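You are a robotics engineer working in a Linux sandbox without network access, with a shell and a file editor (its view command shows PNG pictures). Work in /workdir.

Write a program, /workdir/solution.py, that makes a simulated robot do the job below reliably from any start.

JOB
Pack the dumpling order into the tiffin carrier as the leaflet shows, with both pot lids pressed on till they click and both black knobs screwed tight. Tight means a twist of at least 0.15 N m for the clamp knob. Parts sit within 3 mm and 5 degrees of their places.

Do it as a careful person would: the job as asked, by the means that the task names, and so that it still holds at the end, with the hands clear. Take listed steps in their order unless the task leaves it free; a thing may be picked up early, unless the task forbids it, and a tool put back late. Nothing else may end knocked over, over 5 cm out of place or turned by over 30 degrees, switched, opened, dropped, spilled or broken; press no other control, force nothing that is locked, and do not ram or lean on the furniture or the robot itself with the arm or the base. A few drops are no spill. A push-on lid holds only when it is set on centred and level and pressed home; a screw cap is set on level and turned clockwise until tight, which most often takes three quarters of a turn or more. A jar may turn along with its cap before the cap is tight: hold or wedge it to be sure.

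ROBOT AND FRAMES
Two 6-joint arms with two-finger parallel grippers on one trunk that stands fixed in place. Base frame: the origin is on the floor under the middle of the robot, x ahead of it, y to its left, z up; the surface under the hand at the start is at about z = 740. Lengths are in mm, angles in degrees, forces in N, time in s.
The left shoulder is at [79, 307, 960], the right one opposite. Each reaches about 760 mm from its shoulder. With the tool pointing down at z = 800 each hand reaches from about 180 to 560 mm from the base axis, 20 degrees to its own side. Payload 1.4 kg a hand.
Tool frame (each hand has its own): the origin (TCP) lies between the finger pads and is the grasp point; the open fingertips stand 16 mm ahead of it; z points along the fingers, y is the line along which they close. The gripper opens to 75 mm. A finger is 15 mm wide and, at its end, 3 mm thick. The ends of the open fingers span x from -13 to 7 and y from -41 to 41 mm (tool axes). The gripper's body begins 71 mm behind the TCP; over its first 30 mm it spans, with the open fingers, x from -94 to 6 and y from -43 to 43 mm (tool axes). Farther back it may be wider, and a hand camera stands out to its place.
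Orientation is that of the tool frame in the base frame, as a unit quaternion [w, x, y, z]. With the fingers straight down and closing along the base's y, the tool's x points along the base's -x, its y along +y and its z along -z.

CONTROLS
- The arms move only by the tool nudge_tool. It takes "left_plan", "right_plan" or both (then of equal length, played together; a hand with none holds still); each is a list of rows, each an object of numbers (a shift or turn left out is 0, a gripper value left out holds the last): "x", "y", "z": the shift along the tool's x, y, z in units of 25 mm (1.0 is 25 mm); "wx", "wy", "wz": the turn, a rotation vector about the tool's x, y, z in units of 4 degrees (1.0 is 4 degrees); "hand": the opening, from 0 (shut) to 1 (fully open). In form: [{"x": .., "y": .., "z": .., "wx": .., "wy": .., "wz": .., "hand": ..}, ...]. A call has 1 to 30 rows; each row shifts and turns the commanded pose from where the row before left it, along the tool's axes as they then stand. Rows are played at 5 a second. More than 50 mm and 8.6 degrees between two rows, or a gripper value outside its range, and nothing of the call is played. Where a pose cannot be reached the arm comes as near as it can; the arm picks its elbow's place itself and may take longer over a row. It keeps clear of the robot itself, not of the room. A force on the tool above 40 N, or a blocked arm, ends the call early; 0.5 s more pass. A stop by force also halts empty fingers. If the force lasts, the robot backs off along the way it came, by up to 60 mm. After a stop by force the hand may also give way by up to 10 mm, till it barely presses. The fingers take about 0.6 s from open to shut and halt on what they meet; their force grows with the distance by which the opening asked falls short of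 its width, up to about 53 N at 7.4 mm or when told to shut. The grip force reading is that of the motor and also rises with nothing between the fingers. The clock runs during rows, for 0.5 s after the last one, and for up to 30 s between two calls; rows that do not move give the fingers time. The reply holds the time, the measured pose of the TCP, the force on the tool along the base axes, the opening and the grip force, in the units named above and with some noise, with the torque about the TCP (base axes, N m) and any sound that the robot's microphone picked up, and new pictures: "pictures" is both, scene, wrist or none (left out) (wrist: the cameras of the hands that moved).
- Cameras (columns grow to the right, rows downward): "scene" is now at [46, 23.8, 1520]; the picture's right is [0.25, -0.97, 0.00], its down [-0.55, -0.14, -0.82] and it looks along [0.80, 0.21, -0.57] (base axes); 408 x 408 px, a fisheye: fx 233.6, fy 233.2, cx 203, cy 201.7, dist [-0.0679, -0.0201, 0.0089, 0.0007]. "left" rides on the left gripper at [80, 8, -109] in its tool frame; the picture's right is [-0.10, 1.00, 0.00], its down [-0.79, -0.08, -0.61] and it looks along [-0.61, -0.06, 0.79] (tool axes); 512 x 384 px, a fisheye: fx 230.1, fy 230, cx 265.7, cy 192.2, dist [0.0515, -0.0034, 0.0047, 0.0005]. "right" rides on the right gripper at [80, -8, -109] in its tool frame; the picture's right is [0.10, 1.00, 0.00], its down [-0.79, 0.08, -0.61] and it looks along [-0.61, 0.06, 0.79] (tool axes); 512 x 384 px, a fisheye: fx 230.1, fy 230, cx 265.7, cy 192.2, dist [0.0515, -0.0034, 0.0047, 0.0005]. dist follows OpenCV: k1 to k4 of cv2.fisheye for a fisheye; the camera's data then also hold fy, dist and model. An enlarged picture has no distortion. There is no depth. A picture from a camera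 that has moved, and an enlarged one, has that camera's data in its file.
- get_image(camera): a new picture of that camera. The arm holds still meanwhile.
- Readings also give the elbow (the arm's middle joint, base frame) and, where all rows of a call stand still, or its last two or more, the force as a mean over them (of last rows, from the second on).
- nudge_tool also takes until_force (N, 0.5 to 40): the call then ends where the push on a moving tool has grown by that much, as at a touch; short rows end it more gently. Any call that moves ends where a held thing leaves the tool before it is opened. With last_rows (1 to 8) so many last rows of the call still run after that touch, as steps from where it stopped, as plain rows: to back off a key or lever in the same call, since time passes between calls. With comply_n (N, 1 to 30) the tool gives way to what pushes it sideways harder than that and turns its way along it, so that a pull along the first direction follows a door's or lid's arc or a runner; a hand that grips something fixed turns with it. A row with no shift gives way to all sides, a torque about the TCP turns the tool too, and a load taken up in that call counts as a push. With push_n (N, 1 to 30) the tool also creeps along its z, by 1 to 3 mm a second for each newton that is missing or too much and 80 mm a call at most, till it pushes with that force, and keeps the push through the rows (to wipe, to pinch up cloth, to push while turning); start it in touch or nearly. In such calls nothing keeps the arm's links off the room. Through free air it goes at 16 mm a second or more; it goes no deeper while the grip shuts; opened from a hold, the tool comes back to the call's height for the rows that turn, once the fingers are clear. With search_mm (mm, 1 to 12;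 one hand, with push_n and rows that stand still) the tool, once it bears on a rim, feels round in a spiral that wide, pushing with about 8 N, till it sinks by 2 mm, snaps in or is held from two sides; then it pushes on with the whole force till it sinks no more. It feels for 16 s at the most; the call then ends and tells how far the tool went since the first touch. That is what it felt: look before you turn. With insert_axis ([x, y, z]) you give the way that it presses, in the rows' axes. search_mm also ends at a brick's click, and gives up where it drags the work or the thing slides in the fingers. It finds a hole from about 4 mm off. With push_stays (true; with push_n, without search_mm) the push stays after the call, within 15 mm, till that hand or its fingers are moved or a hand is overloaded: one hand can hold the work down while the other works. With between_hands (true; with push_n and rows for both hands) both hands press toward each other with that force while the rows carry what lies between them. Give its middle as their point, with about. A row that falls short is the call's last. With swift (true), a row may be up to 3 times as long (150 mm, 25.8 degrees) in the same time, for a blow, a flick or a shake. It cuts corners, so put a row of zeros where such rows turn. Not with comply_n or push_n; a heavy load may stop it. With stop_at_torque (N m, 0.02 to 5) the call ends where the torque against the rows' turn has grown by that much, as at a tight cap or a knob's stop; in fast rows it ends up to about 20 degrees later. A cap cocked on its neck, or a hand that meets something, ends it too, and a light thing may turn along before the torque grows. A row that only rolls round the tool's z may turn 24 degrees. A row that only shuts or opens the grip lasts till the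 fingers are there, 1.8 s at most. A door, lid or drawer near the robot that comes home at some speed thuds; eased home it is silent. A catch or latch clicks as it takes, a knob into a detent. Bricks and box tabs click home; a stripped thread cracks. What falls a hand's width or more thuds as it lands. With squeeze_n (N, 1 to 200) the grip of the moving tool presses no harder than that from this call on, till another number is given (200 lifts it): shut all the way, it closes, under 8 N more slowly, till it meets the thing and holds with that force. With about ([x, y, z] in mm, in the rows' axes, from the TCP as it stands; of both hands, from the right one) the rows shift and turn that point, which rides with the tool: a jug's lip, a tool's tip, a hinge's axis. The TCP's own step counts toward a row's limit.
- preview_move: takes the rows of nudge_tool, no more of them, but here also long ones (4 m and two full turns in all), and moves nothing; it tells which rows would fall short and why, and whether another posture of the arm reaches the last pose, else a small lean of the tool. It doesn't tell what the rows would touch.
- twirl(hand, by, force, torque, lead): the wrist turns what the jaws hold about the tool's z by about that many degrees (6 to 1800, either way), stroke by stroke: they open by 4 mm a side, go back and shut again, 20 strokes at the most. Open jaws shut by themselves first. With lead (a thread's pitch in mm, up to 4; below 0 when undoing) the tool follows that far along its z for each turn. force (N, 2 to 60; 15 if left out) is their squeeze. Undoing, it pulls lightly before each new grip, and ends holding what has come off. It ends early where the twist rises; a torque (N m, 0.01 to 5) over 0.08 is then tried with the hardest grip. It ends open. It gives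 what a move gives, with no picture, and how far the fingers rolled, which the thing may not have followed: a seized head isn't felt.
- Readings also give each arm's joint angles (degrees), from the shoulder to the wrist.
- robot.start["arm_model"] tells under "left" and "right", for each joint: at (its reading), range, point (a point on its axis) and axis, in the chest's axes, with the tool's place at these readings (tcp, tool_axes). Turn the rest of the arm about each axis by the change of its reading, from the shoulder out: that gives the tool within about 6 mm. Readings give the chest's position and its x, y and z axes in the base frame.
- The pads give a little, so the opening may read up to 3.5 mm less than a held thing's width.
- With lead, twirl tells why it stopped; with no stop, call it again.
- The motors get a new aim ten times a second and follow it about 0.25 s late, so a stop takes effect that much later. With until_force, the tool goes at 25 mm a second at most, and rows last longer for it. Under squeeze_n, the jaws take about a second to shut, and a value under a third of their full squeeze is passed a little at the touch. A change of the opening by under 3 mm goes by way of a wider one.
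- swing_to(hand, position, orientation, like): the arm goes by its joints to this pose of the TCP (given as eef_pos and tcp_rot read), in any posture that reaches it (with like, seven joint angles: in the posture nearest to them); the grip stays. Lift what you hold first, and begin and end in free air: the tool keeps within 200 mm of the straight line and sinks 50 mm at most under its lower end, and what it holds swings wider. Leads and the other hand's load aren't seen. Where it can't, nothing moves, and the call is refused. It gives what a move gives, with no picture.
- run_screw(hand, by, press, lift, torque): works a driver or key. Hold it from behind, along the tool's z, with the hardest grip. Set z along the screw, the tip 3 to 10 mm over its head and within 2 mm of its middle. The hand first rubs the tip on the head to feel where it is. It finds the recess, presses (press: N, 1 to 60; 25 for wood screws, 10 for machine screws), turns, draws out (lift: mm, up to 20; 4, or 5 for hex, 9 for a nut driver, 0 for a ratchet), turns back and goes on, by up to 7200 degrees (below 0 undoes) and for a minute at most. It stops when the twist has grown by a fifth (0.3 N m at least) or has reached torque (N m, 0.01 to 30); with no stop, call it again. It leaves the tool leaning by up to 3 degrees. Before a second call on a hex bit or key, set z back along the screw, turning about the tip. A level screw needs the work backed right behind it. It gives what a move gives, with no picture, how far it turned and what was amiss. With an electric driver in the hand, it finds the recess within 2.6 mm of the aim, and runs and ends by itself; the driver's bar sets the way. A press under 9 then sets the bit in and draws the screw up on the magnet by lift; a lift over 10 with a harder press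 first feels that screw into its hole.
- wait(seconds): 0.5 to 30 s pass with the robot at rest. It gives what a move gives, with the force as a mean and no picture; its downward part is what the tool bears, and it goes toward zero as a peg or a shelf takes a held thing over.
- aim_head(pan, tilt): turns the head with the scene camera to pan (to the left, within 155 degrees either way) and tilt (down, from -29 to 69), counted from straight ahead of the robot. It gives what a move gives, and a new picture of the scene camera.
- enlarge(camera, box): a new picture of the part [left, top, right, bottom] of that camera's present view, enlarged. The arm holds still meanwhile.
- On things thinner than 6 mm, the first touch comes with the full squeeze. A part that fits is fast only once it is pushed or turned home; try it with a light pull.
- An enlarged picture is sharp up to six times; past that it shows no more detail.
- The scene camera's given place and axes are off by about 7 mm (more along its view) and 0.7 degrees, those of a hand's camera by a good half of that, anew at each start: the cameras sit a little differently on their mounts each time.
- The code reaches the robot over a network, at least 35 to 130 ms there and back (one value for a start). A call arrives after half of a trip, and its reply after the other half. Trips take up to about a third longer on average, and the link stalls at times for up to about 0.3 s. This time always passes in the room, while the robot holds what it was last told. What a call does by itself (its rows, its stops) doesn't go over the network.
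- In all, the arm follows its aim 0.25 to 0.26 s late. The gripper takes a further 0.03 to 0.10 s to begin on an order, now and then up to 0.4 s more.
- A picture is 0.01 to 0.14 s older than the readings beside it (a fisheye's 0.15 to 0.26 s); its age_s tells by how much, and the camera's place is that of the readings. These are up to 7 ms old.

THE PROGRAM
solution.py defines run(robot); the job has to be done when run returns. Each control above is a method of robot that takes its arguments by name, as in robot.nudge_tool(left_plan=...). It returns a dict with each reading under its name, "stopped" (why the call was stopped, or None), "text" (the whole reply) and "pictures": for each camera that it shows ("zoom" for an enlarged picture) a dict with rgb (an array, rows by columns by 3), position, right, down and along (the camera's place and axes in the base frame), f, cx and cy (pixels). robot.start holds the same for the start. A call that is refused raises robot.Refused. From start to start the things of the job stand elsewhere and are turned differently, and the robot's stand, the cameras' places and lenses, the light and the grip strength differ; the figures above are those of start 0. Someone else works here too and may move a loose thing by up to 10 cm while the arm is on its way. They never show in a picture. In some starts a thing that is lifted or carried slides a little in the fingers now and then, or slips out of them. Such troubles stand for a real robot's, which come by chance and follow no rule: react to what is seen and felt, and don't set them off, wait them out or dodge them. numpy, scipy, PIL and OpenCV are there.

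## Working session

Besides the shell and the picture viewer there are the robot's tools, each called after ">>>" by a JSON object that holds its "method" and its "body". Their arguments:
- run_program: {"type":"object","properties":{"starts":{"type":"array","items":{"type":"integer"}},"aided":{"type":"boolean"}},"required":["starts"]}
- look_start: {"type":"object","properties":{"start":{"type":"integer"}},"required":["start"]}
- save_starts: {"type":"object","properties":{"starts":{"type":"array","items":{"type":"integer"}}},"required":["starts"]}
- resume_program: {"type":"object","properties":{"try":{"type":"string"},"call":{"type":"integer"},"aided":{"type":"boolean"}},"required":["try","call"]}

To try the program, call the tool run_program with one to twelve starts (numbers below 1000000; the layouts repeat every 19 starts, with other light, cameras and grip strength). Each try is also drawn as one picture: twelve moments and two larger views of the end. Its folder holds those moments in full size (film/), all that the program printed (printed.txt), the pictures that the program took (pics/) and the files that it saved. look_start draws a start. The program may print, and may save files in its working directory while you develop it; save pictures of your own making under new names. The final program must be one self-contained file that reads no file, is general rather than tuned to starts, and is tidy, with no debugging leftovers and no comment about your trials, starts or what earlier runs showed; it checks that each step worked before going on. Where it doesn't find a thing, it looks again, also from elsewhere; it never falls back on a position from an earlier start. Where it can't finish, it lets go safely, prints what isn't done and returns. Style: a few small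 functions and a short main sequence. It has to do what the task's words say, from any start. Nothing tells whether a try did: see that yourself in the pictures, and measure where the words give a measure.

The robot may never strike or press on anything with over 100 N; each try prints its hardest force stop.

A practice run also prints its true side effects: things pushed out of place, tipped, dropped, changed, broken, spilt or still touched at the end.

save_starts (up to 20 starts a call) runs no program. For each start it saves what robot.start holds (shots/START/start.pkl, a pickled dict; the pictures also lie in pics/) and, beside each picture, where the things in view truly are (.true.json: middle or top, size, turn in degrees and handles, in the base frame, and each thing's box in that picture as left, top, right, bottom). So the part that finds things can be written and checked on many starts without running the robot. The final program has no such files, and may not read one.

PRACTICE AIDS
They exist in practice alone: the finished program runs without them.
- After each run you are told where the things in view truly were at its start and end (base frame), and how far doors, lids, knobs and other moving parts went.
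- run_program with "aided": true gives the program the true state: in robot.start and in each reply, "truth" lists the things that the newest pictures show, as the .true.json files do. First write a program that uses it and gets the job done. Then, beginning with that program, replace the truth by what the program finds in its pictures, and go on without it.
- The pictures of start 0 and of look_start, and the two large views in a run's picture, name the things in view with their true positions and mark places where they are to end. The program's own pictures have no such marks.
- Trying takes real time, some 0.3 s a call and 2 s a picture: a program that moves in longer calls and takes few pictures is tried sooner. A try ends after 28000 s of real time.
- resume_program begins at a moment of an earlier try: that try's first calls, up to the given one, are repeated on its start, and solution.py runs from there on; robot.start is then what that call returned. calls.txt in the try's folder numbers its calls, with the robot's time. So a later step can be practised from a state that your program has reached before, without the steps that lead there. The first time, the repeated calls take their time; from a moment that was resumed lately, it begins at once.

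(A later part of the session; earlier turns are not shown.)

```bash
cd /workdir; wc -l src/*.py; cat src/i_main.py; cat src/h_moves.py
```

```text
    77 src/a_geometry.py
   251 src/b_shapes.py
   159 src/c_vision.py
   154 src/d_survey.py
   241 src/e_arm.py
   174 src/f_world.py
   334 src/g_plan.py
   461 src/h_moves.py
   161 src/i_main.py
  2012 total
# ---------------------------------------------------------------- the job

# A step brings a thing of a kind to x and z in the frame of its holder; one with no way to place it turns a knob.
Step = collections.namedtuple("Step", "place kind holder x z")
LEAFLET = [Step(thread, "blue tin", "frame", 0, PLATE),
           *(Step(set_in, "parcel", "blue tin", x, TIN_FLOOR) for x in BAYS),
           Step(thread, "yellow tin", "frame", 0, PLATE + TIN_HEIGHT),
           *(Step(set_in, "parcel", "yellow tin", x, TIN_FLOOR) for x in BAYS),
           Step(thread, "red tin", "frame", 0, PLATE + 2 * TIN_HEIGHT),
           Step(set_in, "dish", "red tin", 0, TIN_FLOOR),
           *(Step(set_in, "pot", "red tin", x, TIN_FLOOR) for x in RINGS),
           *(Step(cap, "lid", "red tin", x, LID_SEAT) for x in RINGS),
           Step(thread, "cover", "frame", 0, PLATE + 3 * TIN_HEIGHT),
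           Step(thread, "handle", "frame", 0, KNOB_SEAT - STRAP),
           *(Step(thread, "knob", "frame", x, THREAD_TOP) for x in (-ROD, ROD)),
           # One knob is run part way down first, or the other would lever the handle's far end up.
           # The knob that was tightened first is tried again at the end.
           *(Step(None, "knob", "frame", x, KNOB_SEAT + up) for x, up in ((ROD, 2), (-ROD, 0), (ROD, 0), (-ROD, -1)))]


def open_steps(world):
    return [step for step in LEAFLET if world.packed.get(step) not in world.things]


def pack(world, step):
    """Brings the easiest thing of the step's kind to its place; if none can be brought, one is got nearer."""
    holder, loose = world.of_kind(step.holder)[0], world.loose(step.kind)
    options = seats(loose[0], step.x, step.z)
    goals = [(holder.T @ T, cost) for T, cost in options]
    for thing in loose:
        if thing.at[2] > TABLE + PLATE and not thing.shape.big:     # it may lie aslant: the table levels it
            return expect(clear_away(world, thing, ()), "no hand gets at the stray %s" % thing.kind)
    ways = {thing: way for thing in loose if (way := find_way(world, thing, goals))}
    if not ways:
        return bring_near(world, min(loose, key=lambda thing: thing.at[0]), goals)
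    thing = min(ways, key=lambda thing: ways[thing].cost)
    arm = ways[thing].arm
    pick_up(world, arm, thing, ways[thing].grasp)
    step.place(world, arm, holder, easiest_seat(world, arm, holder, options))
    world.packed[step] = thing


def tighten(world, step):
    knob = min(world.of_kind("knob"), key=lambda knob: abs(knob.local[0, 3] - step.x))
    if step.z > KNOB_SEAT:
        screw(world, knob, THREAD_TURNS + KNOB_SEAT - step.z)
    else:
        expect(screw(world, knob, world.turns[knob] + THREAD_TURNS + 2), "the knob doesn't come tight")
    world.packed[step] = knob


def outlook(arm, x, y, z, pitch=0, roll=0):
    """A pose from which the hand's camera overlooks the table; y and roll count toward the arm's own side."""
    side = SIDES[arm.side]
    return pose((x, y * side, z), attitude(-8 * side, pitch) @ rot(0, 0, roll * side))


def get_ready(world):
    """Finds the parts, and learns where the hands and their cameras truly are."""
    play({arm: sweep(arm.q, PARKED, 5) for arm in world.arms})
    world.survey()
    for arm in world.arms:
        world.find_fingertips(arm)
        arm.follow(sweep(arm.q, arm.aim(outlook(arm, 430, 220, 940)), 5))
        world.find_bearings(arm)
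        for T in (outlook(arm, 560, 250, 920, pitch=30), outlook(arm, 480, 260, 900, roll=75)):
            travel(world, arm, T)
            world.look(arm, reach=10)
        park(world, arm)


def lay_down(world, arm):
    """Lifts the held thing clear and puts it on a free spot that the hand reaches, or back where it was taken."""
    thing, (tool, floor) = arm.held, arm.origin
    arm.go(shifted(arm.hand.T, (clearance_over(world, arm, thing.T) or 20) * UP), 6)
    world.look(arm, {arm.pads: slide(thing, 6, 6)}, reach=14)
    back = tool @ inv(arm.hand.T) @ thing.T
    goals = [(shifted(back, (floor - apply(back, thing.shape.corners)[:, 2].min()) * UP), 2 + tilt_of(back) + floor - TABLE)]
    for k, spot in enumerate(itertools.islice(free_spots(world, thing), 200)):
        goals += [(T, k / 20) for T in alike(thing, spot)[::1 if thing.shape.period else 3]]
    set_down(world, arm, easiest_seat(world, arm, ROOM, goals))


def withdraw(world, arm):
    """Ends whatever the hand was doing: it lays down what it still holds, opens and parks."""
    if thing := arm.held:
        shut_on(arm, thing)
        if is_gripped(arm, thing):
            lay_down(world, arm)
        else:
            arm.held = None
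            world.forget(thing)
    if abs(arm.target - PARKED).max() > 5:
        arm.grip(min(arm.width + 8, 75))
        if clearance(world, arm, arm.q[None], arm.width, None)[0] < WIDE:
            arm.go(backed(arm.hand.T, 40), 8)
        park(world, arm)
    arm.reset()


def find_missing(world):
    """Looks for what the scene camera didn't find with the hands' cameras."""
    for arm, (x, y) in itertools.product(world.arms, ((480, 120), (480, 380), (380, 200))):
        if world.missing():
            use(world, arm)
            travel(world, arm, outlook(arm, x, y, 960, pitch=15), 75)
            world.look(arm)
            world.seek(TopView([arm.snap()], world.bounds))
    expect(not world.missing(), "not found: %s" % ", ".join(world.missing()))


def clear_hands(world):
    for arm in world.arms:
        withdraw(world, arm)


def take_stock(world):
    clear_hands(world)
    world.survey()
    find_missing(world)


def frame_is_near(world):
    frame = world.of_kind("frame")[0]
    return (frame.at[0] < max(world.bounds[0] + 42, 430) + 20 and abs(frame.at[1]) < 50
            and abs(wrap(yaw_of(frame.T) - 90, 180)) < 15)


def advance(world, step):
    if not world.packed and not frame_is_near(world):
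        fetch_frame(world)
    else:
        (pack if step.place else tighten)(world, step)


def attempt(action, world, *details):
    """Whether the action went through without a setback."""
    try:
        action(world, *details)
        return True
    except Exception as trouble:        # whatever went wrong, the next thing is to look again
        print("%s after %d steps: %s" % (type(trouble).__name__, len(world.packed), trouble))
        return False


def work(world):
    """Does the open steps in order, and takes stock after each setback. Returns when done or getting nowhere."""
    tries, sure = collections.Counter(), True
    while (steps := open_steps(world)) and tries[steps[0]] < 10:
        tries[steps[0]] += 1
        sure = (sure and not world.missing() or attempt(take_stock, world)) and attempt(advance, world, steps[0])


def run(robot):
    world = World(robot)
    if any(attempt(get_ready, world) for _ in range(3)):
        work(world)
    if not any(attempt(clear_hands, world) for _ in range(3)):
        print("Not done: clearing the hands")
    for step in open_steps(world):
        print("Not done: %s the %s (%s)" % ("placing" if step.place else "screwing down", step.kind, step.holder))
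# ---------------------------------------------------------------- picking up and setting down

# For each kind: the squeeze, and the width of what lies between the fingers.
GRIPS = {"parcel": (2.5, 23.5), "pot": (25, 38), "dish": (25, 35), "lid": (30, 45), "knob": (40, 25.7),
         "cover": (50, 23), "handle": (50, 14.4), "tipped parcel": (2.5, 63.5), "upturned parcel": (2.5, 63.5)}
TIN_GRIP = (200, 2.8)
GIVE = 2.8                  # fingers that stop so far short of a parcel's width hold it and can't crush it
SNUG, TIGHT = 0.2, 0.3      # a knob's twist (N m); tight leaves room for the error of the reading
THREAD_TURNS = 6            # about so many turns, of 1 mm each, bring a knob down
ROOM = Thing("room", np.eye(4))


def park(world, arm):
    if abs(arm.target - PARKED).max() > 5:
        arm.follow(route(world, arm, PARKED, arm.width))


def travel(world, arm, goal, opening=None):
    arm.follow(route(world, arm, arm.aim(goal), opening or arm.width), opening)


def use(world, arm):
    """Gets the other arm out of this one's way."""
    for other in world.arms:
        if other is not arm:
            park(world, other)
    if world.busy is not arm:
        arm.reset()
    world.busy = arm


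def back_off(world, arm, thing):
    arm.go(backed(arm.hand.T, way_out(world, arm, arm.hand.T, arm.width, thing) or 56), 9)


def see(world, arm, thing, shift):
    """Looks at a thing that may be off by about shift: along the rod that it is on, or else lying flat."""
    freedom = level(shift, shift * 30 / thing.shape.size * bool(thing.shape.period))
    if thing.parent and thing.parent.kind == "frame":
        freedom = np.array([0, 0, shift, 0, 0, 0])
    share, seen = world.look(arm, {thing: freedom}, reach=max(6, 1.6 * shift))[thing]
    expect(share > (.25 if thing.parent else .4) and seen > 8, "the %s is not where it was" % thing.kind)


def reach_for(world, arm, thing, tool, opening, doubt=4.0):
    """Brings the open fingers round the thing, to the pose tool in its frame; the thing may be off by doubt."""
    back = way_out(world, arm, thing.T @ tool, opening, thing)
    expect(back, "no room for the hand at the %s" % thing.kind)
    travel(world, arm, backed(thing.T @ tool, back), opening)
    see(world, arm, thing, doubt)
    arm.arrive(backed(thing.T @ tool, 26), 1.5)
    see(world, arm, thing, .4 * doubt)
    arm.go(thing.T @ tool, 7)
    if 1.4 < arm.miss(thing.T @ tool) < 7:
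        arm.trim(.6)
        arm.arrive(thing.T @ tool, 1.4, tries=3)
    expect(arm.miss(thing.T @ tool) < 4, "the hand can't get to the %s" % thing.kind)


def is_gripped(arm, thing):
    return arm.width > max(GRIPS.get(thing.kind, TIN_GRIP)[1] - 5, 1.2) and arm.squeeze > .8


def shut_on(arm, thing):
    """Shuts the fingers; on a parcel only part way, and anew from farther out if they hardly press."""
    force, width = GRIPS.get(thing.kind, TIN_GRIP)
    if "parcel" not in thing.kind:
        return arm.grip(0, force)
    for _ in range(2):
        if arm.width < width + 3 and arm.squeeze < 1.2:
            arm.grip(width + 7, force)
        if arm.width > width + 3:
            arm.grip(width - GIVE, force, rest=4)


def take_hold(arm, thing, pick, hold):
    """Shuts the fingers on the thing, which from then on rides with them (see Grasp)."""
    tool, width = thing.T @ pick, GRIPS.get(thing.kind, TIN_GRIP)[1]
    shut_on(arm, thing)
    expect(is_gripped(arm, thing) and arm.width < width + 4, "the fingers missed the %s" % thing.kind)
    plumb = pose(R=rot(0, np.degrees(np.arctan2(-hold[2, 0], -hold[2, 2])), 0))
    arm.pads.local = pose(apply(inv(arm.hand.T), tool[:3, 3]) * (1, 0, 1)) @ plumb
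    arm.held, arm.origin = thing, (tool, thing.at[2])
    thing.parent, thing.local = arm.pads, inv(hold @ plumb)
    if thing.kind == "parcel":
        thing.shape = parcel_shape(arm.width + .5)


def pick_up(world, arm, thing, grasp):
    use(world, arm)
    reach_for(world, arm, thing, grasp.pick, grasp.opening)
    tool = thing.T @ grasp.pick
    up = way_out(world, arm, tool, grasp.opening, thing, load_of(thing, grasp.hold)) or 40
    take_hold(arm, thing, grasp.pick, grasp.hold)
    arm.go(shifted(tool, up * UP), 10)
    arm.trim()
    check_held(world, arm, 3, .8)


def check_held(world, arm, across=.25, down=1.5, close=()):
    """Measures how the thing lies in the fingers; it may have moved so far across and down."""
    thing = arm.held
    expect(is_gripped(arm, thing), "the %s has slipped out" % thing.kind)
    shares = world.look(arm, {arm.pads: slide(thing, across, down)}, close, 3 + 1.7 * max(across, down))
    share, seen = shares[thing]
    expect(share > .35 or seen < 8, "the %s has shifted in the fingers" % thing.kind)
    return shares


def holding_at(arm, T):
    """The tool's pose at which what it holds is at T."""
    return T @ inv(arm.held.T) @ arm.hand.T


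def clearance_over(world, arm, T, least=-2.0):
    """How far above T the held thing is in the open; None if the hand can't lift it there."""
    tool = holding_at(arm, T)
    return way_out(world, arm, tool, release_width(arm.held), arm.held, load_of(arm.held, inv(T) @ tool), least)


def easiest_seat(world, arm, holder, options):
    """Of poses in the holder's frame, each with a cost, the easiest for the thing as it lies in the hand."""
    poses, costs = map(np.array, zip(*options))
    costs = costs + strain(arm, holding_at(arm, holder.T @ poses))
    for least, k in itertools.product((NEAR, 0, -2), costs.argsort()[:min(80, np.isfinite(costs).sum())]):
        if clearance_over(world, arm, holder.T @ poses[k], least):
            return poses[k]
    raise Setback("no room to set the %s down" % arm.held.kind)


def bring(world, arm, goal):
    """Carries the held thing to the open air over its goal."""
    travel(world, arm, holding_at(arm, shifted(goal, (clearance_over(world, arm, goal) or 60) * UP)))


def align(world, arm, holder, seat, height, tolerance, close=False):
    """Holds the thing over its seat (a pose in the holder's frame), by eye."""
    thing = arm.held
    ends = [(x, 0, 0) for x in (-1, 1)] * np.array(thing.shape.corners[:, 0].max() * .9 * bool(thing.shape.period))
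    for k in range(5):
        spots = [(apply(thing.T, end + (0, 0, 12)), 70) for end in np.unique(ends, axis=0)] if close and k else ()
        shares = check_held(world, arm, close=spots)
        carrier = {part: shares[part] for part in world.stack()}
        expect(agreement(carrier) > .25 or not k and sum(seen for _, seen in carrier.values()) < 60,
               "the carrier is not where it was")
        tool, spots = holding_at(arm, shifted(holder.T @ seat, height * UP)), apply(inv(arm.hand.T) @ thing.T, ends)
        if k and arm.miss(tool, spots) < tolerance + .2 * (k - 1):
            return
        arm.arrive(tool, .9 * tolerance, spots)


def let_go(world, arm, holder, seat):
    """Opens the fingers and draws them back; should they meet something as they open, it tries a little higher."""
    thing = arm.held
    for _ in range(3):
        if arm.grip(release_width(thing)) > release_width(thing) - 2:
            break
        shut_on(arm, thing)
        arm.go(shifted(arm.true(arm.target), 2.5 * UP))
    arm.held, arm.bias, thing.shape = None, arm.bias * .3, SHAPES[thing.kind]
    thing.parent, thing.local = None if holder is ROOM else holder, flat(*seat[:3, 3], yaw_of(seat))
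    back_off(world, arm, thing)


def leave_at(world, arm, spot):
    bring(world, arm, spot)
    check_held(world, arm)
    arm.arrive(holding_at(arm, shifted(spot, 10 * UP)), 2)
    arm.go(holding_at(arm, spot), 4)
    let_go(world, arm, ROOM, spot)


def set_down(world, arm, spot):
    """Sets the held thing on the table."""
    thing = arm.held
    leave_at(world, arm, spot)
    thing.local[2, 3] = TABLE
    see(world, arm, thing, 2.5)


def hover(world, arms, poses, extra=0):
    """Takes one of the hands to the easiest of the poses (each may have a cost) that is in the open, if there is one."""
    costs = np.array([extra + np.maximum(10 - arm.room(poses), 0) + norm(arm.joints(poses) - arm.q, axis=1) / 20
                      for arm in arms])
    for a, k in zip(*np.unravel_index(costs.argsort(None), costs.shape)):
        arm = arms[a]
        if arm.room(poses[k]) > 0 and clearance(world, arm, arm.joints(poses[[k]]), arm.width, None) > WIDE:
            use(world, arm)
            travel(world, arm, poses[k])
            return arm


def look_down(world, arm, thing, place):
    """Measures from straight above how far a thing lies off its place in its tin; 5 degrees count as 3 mm."""
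    hover(world, [arm], np.array([pose(thing.at, attitude(yaw, pitch)) @ pose((-55, 0, -back))
                                  for yaw in range(0, 360, 15) for pitch in (0, -10, -20) for back in (70, 90)]))
    freedom = level(2.5, 3 * bool(thing.shape.period))
    share, seen = world.look(arm, {thing: freedom}, [(thing.at + 15 * UP, 120)])[thing]
    expect(share > .25 and seen > 8, "the %s is not in its place" % thing.kind)
    error = gap(place, thing.local)
    return max(norm(error[:2]), .6 * abs(error[5]))


def set_over(world, arm, thing, hold, target):
    """Grips a thing that lies off its place in a tin and sets it over, lifting it only just."""
    width = release_width(thing)
    hold = shifted(hold, max(5.5 - apply(hold, box((-7, 7), (-width / 2, width / 2), [16]))[:, 2].min(), 0) * UP)
    with contextlib.suppress(Setback):
        reach_for(world, arm, thing, hold, width + 3, doubt=0)
        shut_on(arm, thing)
        goal = thing.parent.T @ target @ hold @ pose(apply(inv(thing.T @ hold), arm.hand.at) * (1, 0, 1))
        arm.arrive(goal, .9, ((-20, 0, 0), (20, 0, 0)))
        thing.local = target
    arm.grip(width)
    arm.bias = arm.bias * .3
    back_off(world, arm, thing)


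def set_in(world, arm, tin, seat):
    """Sets the held thing into its bay or ring, and sets it over while it is seen off its place."""
    thing, place = arm.held, flat(*seat[:3, 3], yaw_of(seat))
    bring(world, arm, tin.T @ seat)
    align(world, arm, tin, seat, 10, 1.1)
    arm.go(holding_at(arm, shifted(tin.T @ seat, -UP)), 4)
    hold = inv(flat(*thing.at[:2], tin.at[2] + place[2, 3], yaw_of(thing.T))) @ arm.hand.T
    let_go(world, arm, tin, place)
    off, target = look_down(world, arm, thing, place), place
    for enough in np.linspace(2, 2.7, 8):
        if enough < off < 7:
            set_over(world, arm, thing, hold, target)
            off = look_down(world, arm, thing, place)
            target = shifted(target, np.clip(gap(thing.local, place)[:3], -3, 3) * .4)
    expect(off < 7, "the %s is off its place" % thing.kind)
    if off > 3:
        print("Not quite done: a %s lies %.1f mm off its place in the %s" % (thing.kind, off, tin.kind))


def cap(world, arm, tin, seat):
    """Sets the held lid on its pot; unless it clicks at once, the shut fingers press it home."""
    lid, arm.clicked = arm.held, False
    pot = min(world.of_kind("pot"), key=lambda pot: norm(pot.at - apply(tin.T, seat[:3, 3])))
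    bring(world, arm, tin.T @ seat)
    world.look(arm, {pot: level(.4, 0)})
    seat = flat(*pot.local[:2, 3], seat[2, 3], yaw_of(seat))
    align(world, arm, tin, seat, 12, 1, close=True)
    arm.go(holding_at(arm, shifted(tin.T @ seat, -3 * UP)), 3)
    let_go(world, arm, tin, seat)
    if not arm.clicked:
        arm, grasp = stand_over(world, lid)
        arm.clicked, top = False, backed(pose((0, 0, 10), grasp.hold[:3, :3]), 16)
        reach_for(world, arm, lid, backed(top, 5), 0)
        for depth in (9, 16, 24):
            if not arm.clicked:
                arm.go(backed(lid.T @ top, -depth), 4)
        arm.go(backed(lid.T @ top, 60), 9)
    expect(arm.clicked, "the lid doesn't click")


def stand_over(world, thing):
    """The arm and the upright grasp with which to work on a thing where it is."""
    way = find_way(world, thing, [(thing.T, 0)], upright=True)
    expect(way, "no hand gets at the %s" % thing.kind)
    use(world, way.arm)
    return way.arm, way.grasp


def is_home(world, arm, thing):
    """Whether a thing on the rods has gone all the way down."""
    seat, spots = thing.local, thing.shape.corners * (1, 1, 0)
    close = [(apply(thing.T, (0, 0, 10)), max(2.4 * thing.shape.size, 80))]
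    freedom = np.array([.7, .7, 3, 2, 2, .5] if thing.shape.big else [.3, .3, 3, 0, 0, 0])
    share, _ = world.look(arm, {thing: freedom}, close)[thing]
    proud, thing.local = (apply(thing.local, spots)[:, 2] - seat[2, 3]).max(), seat
    return share > .4 and proud < 5


def feel_down(arm, tool):
    """Goes down to the pose; where something holds the hand up, it feels round in small circles, twisting a little."""
    arm.go(tool, 2.5)
    high = arm.hand.at[2] - tool[2, 3]
    if high > 5:
        arm.follow([arm.aim(shifted(tool, rot(0, 0, angle) @ (3, 0, high - 4), 1.5 * np.sin(np.radians(1.5 * angle)) * UP))
                    for angle in range(0, 721, 30)])
        arm.go(tool, 2.5)


def thread(world, arm, frame, seat):
    """Lowers the held thing's eyes over the rods, down to its seat. After a miss it aims a little nearer or farther."""
    thing = arm.held
    eyes = np.array([(x, 0, EYE_TOP - 3 if "tin" in thing.kind else 0) for x in ((-ROD, ROD) if thing.shape.big else [0])])
    above, depth = ROD_TOP - eyes[0, 2] - seat[2, 3], 10 if thing.shape.big else 15
    bring(world, arm, frame.T @ seat)
    for shift in (0, 1.3, -2.6, 1.3, 2.6, -5.2, 2.6):
        arm.pads.local = arm.pads.local @ pose((shift, 0, 0))
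        align(world, arm, frame, seat, above + 4.5, 1.2 if thing.shape.big else .9, close=True)
        feel_down(arm, holding_at(arm, shifted(frame.T @ seat, (above - depth) * UP)))
        check_held(world, arm, down=3, close=[(p, 70) for p in apply(thing.T, eyes)])
        at = apply(inv(frame.T) @ thing.T, eyes)
        if at[:, 2].max() < ROD_TOP - depth + 5.5 and norm(abs(at[:, :2]) - (ROD, 0), axis=1).max() < 4:
            break
        arm.go(shifted(arm.hand.T, 14 * UP), 5)
    else:
        raise Setback("the %s won't go onto the rods" % thing.kind)
    for height in [*np.arange(above - 50, 10, -45), 6] if above > 25 else ():
        arm.go(holding_at(arm, shifted(frame.T @ seat, height * UP)), 5)
        check_held(world, arm)
    arm.go(holding_at(arm, shifted(frame.T @ seat, -2.5 * UP)), 4)
    let_go(world, arm, frame, seat)
    if not is_home(world, arm, thing):
        thing.attach(None)
        raise Setback("the %s hasn't gone down the rods" % thing.kind)


def turn_knob(world, arm, knob, poses):
    """Gives the knob one stroke, step by step from where it resists, and goes back. Returns whether it is tight."""
    arm.grip(0)
    expect(is_gripped(arm, knob), "the fingers missed the knob")
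    resists = knob in world.snug or play({arm: [arm.aim(T) for T in poses[2::2]]}, stop_at_torque=SNUG)
    done = likeness(poses, arm.hand.T).argmax()
    while resists and arm.twist < TIGHT and done + 1 < len(poses):
        done += 1
        arm.follow([arm.aim(poses[done])])
    tight = arm.twist >= TIGHT and arm.miss(poses[done]) < 5
    world.turns[knob] += done * STEP / 360
    if resists and world.turns[knob] > THREAD_TURNS - 1.5:
        world.snug.add(knob)
    arm.grip(KNOB_OPENING)
    arm.follow([arm.aim(T) for T in poses[:done + 1:2][::-1]])
    return tight


def screw(world, knob, turns):
    """Turns a knob down its rod till it is tight or has had so many turns in all. Returns whether it is tight."""
    arm, stroke = find_stroke(world, knob)
    use(world, arm)
    reach_for(world, arm, knob, stroke[0], KNOB_OPENING, doubt=1.5)
    while not (tight := turn_knob(world, arm, knob, knob.T @ stroke)) and world.turns[knob] < turns:
        see(world, arm, knob, .4)
        knob.local[2, 3] = KNOB_SEAT + max(THREAD_TURNS - 1 - world.turns[knob], 0)
        if arm.miss(knob.T @ stroke[0]) > 1.3:
            arm.arrive(knob.T @ stroke[0], 1.3, tries=3)
    back_off(world, arm, knob)
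    arm.reset()
    expect(world.turns[knob] > THREAD_TURNS - 2.5, "the knob binds before it is down")
    return tight


# ---------------------------------------------------------------- making room, and bringing things within reach

def put_aside(world, thing, spots):
    """Carries the thing to one of the spots (the first ones rather), if a hand can."""
    goals = [(T, k / 4) for k, spot in enumerate(spots) for T in alike(thing, spot)]
    way = goals and find_way(world, thing, goals)
    if way:
        pick_up(world, way.arm, thing, way.grasp)
        set_down(world, way.arm, easiest_seat(world, way.arm, ROOM, goals))
    return bool(way)


def clear_away(world, thing, reserved):
    return put_aside(world, thing, itertools.islice(free_spots(world, thing, reserved), 24))


def roll_over(world, thing):
    """Takes a parcel by its ends and sets it down rolled by up to a quarter turn; from its side, onto its bottom."""
    goals, senses = [], (-1,) if thing.kind == "tipped parcel" else (-1, 1)
    for (k, spot), yaw, sense, roll in itertools.product(
            enumerate(itertools.islice(free_spots(world, thing), 20)), (0, 180), senses, (88, 80, 72, 64, 56)):
        T = spot @ flat(0, 0, 0, yaw) @ pose(R=rot(sense * roll, 0, 0))
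        corners = apply(T, thing.shape.corners)
        goals.append((shifted(T, spot[:3, 3] + 2 * UP - (*corners.mean(0)[:2], corners[:, 2].min())), k / 8 + (88 - roll) / 8))
    way = goals and find_way(world, thing, goals)
    expect(way, "no hand can roll the parcel over")
    pick_up(world, way.arm, thing, way.grasp)
    seat = easiest_seat(world, way.arm, ROOM, goals)
    leave_at(world, way.arm, seat)
    thing.T = flat(*apply(seat, thing.shape.corners).mean(0)[:2], TABLE, yaw_of(seat))


def clear_front(world, thing):
    """Takes away something that lies in front of the thing, best to where the grown carrier won't shut it in."""
    frame, grown = world.stack()[0], copy.copy(world)
    grown.things = world.things + [Thing("red tin", frame.T @ flat(0, 0, PLATE + k * TIN_HEIGHT)) for k in range(3)]

    def stays_in_reach(other, spot):
        with other.supposed(spot):
            return find_way(grown, other, [(spot, 0)], tries=20)

    front = thing.at + np.outer(np.arange(0, 130, 20), (-1, 0, 0)) + 10 * UP
    gaps = {other: other.distance(front).min() for other in world.things if not other.parent and other not in (thing, frame)}
    for careful, other in itertools.product((True, False), sorted((t for t in gaps if gaps[t] < 60), key=gaps.get)):
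        spots = itertools.islice(free_spots(world, other, [Thing(other.kind, other.T)]), 40)
        if put_aside(world, other, (spot for spot in spots if not careful or stays_in_reach(other, spot))):
            return
    raise Setback("the %s is out of reach" % thing.kind)


def rake(world, thing, arm, tool, stroke):
    """Draws the thing toward the robot with the shut fingers, and finds it anew."""
    use(world, arm)
    hook = inv(thing.T) @ tool
    travel(world, arm, shifted(tool, 32 * UP), 0)
    see(world, arm, thing, 4)
    arm.arrive(shifted(thing.T @ hook, 18 * UP), 1.5)
    see(world, arm, thing, 1.5)
    arm.go(thing.T @ hook, 5)
    arm.go(shifted(thing.T @ hook, stroke), 7)
    thing.T = shifted(thing.T, stroke)
    arm.go(shifted(arm.hand.T, 40 * UP), 7)
    park(world, arm)
    world.forget(thing)
    world.survey()


def bring_near(world, thing, goals):
    """For a thing that no hand carries to a goal in one go: sets it down half way, rakes it, or clears its front."""
    def leads_on(spot):
        with thing.supposed(spot):
            way = find_way(world, thing, goals, tries=40)
        return way and way.cost < 5

    if put_aside(world, thing, filter(leads_on, itertools.islice(free_spots(world, thing), 30))):
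        return
    if way := "tin" not in thing.kind and find_rake(world, thing):
        return rake(world, thing, *way)
    clear_front(world, thing)


def draw_frame(world, frame, path):
    """Draws the frame along the path with a hand on each rod."""
    holds = {arm: rod_grasp(world, arm, frame, path) for arm in world.arms}
    for arm, hold in holds.items():
        reach_for(world, arm, frame, hold, 30)
    for arm in holds:
        arm.grip(0)
        expect(3 < arm.width < 8, "the fingers missed a rod")
    play({arm: [arm.aim(shifted(T @ hold, 6 * UP)) for T in path[:1] + path] for arm, hold in holds.items()})
    for arm in holds:
        arm.trim()
    play({arm: [arm.aim(shifted(path[-1] @ hold, z * UP)) for z in (6, 6, 3, 0, -3)] for arm, hold in holds.items()})
    shift = np.mean([arm.hand.at - (path[-1] @ hold)[:3, 3] for arm, hold in holds.items()], 0)
    frame.T = shifted(path[-1], shift * (1, 1, 0))
    for arm in holds:
        arm.grip(30)
        arm.bias = arm.bias * 0
    for arm in holds:
        back_off(world, arm, frame)
        see(world, arm, frame, 6)


def fetch_frame(world):
    frame = world.of_kind("frame")[0]
    path, blockers = plan_station(world, frame)
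    reserved = [Thing("frame", T) for T in [*path[::2], *shifted(path[-1], box((-20, 20), (-20, 20), [0]))]]
    while blockers:
        moved = next((thing for thing in blockers if clear_away(world, thing, reserved)), None)
        expect(moved, "the frame's way can't be cleared")
        blockers.remove(moved)
    draw_frame(world, frame, path)
```

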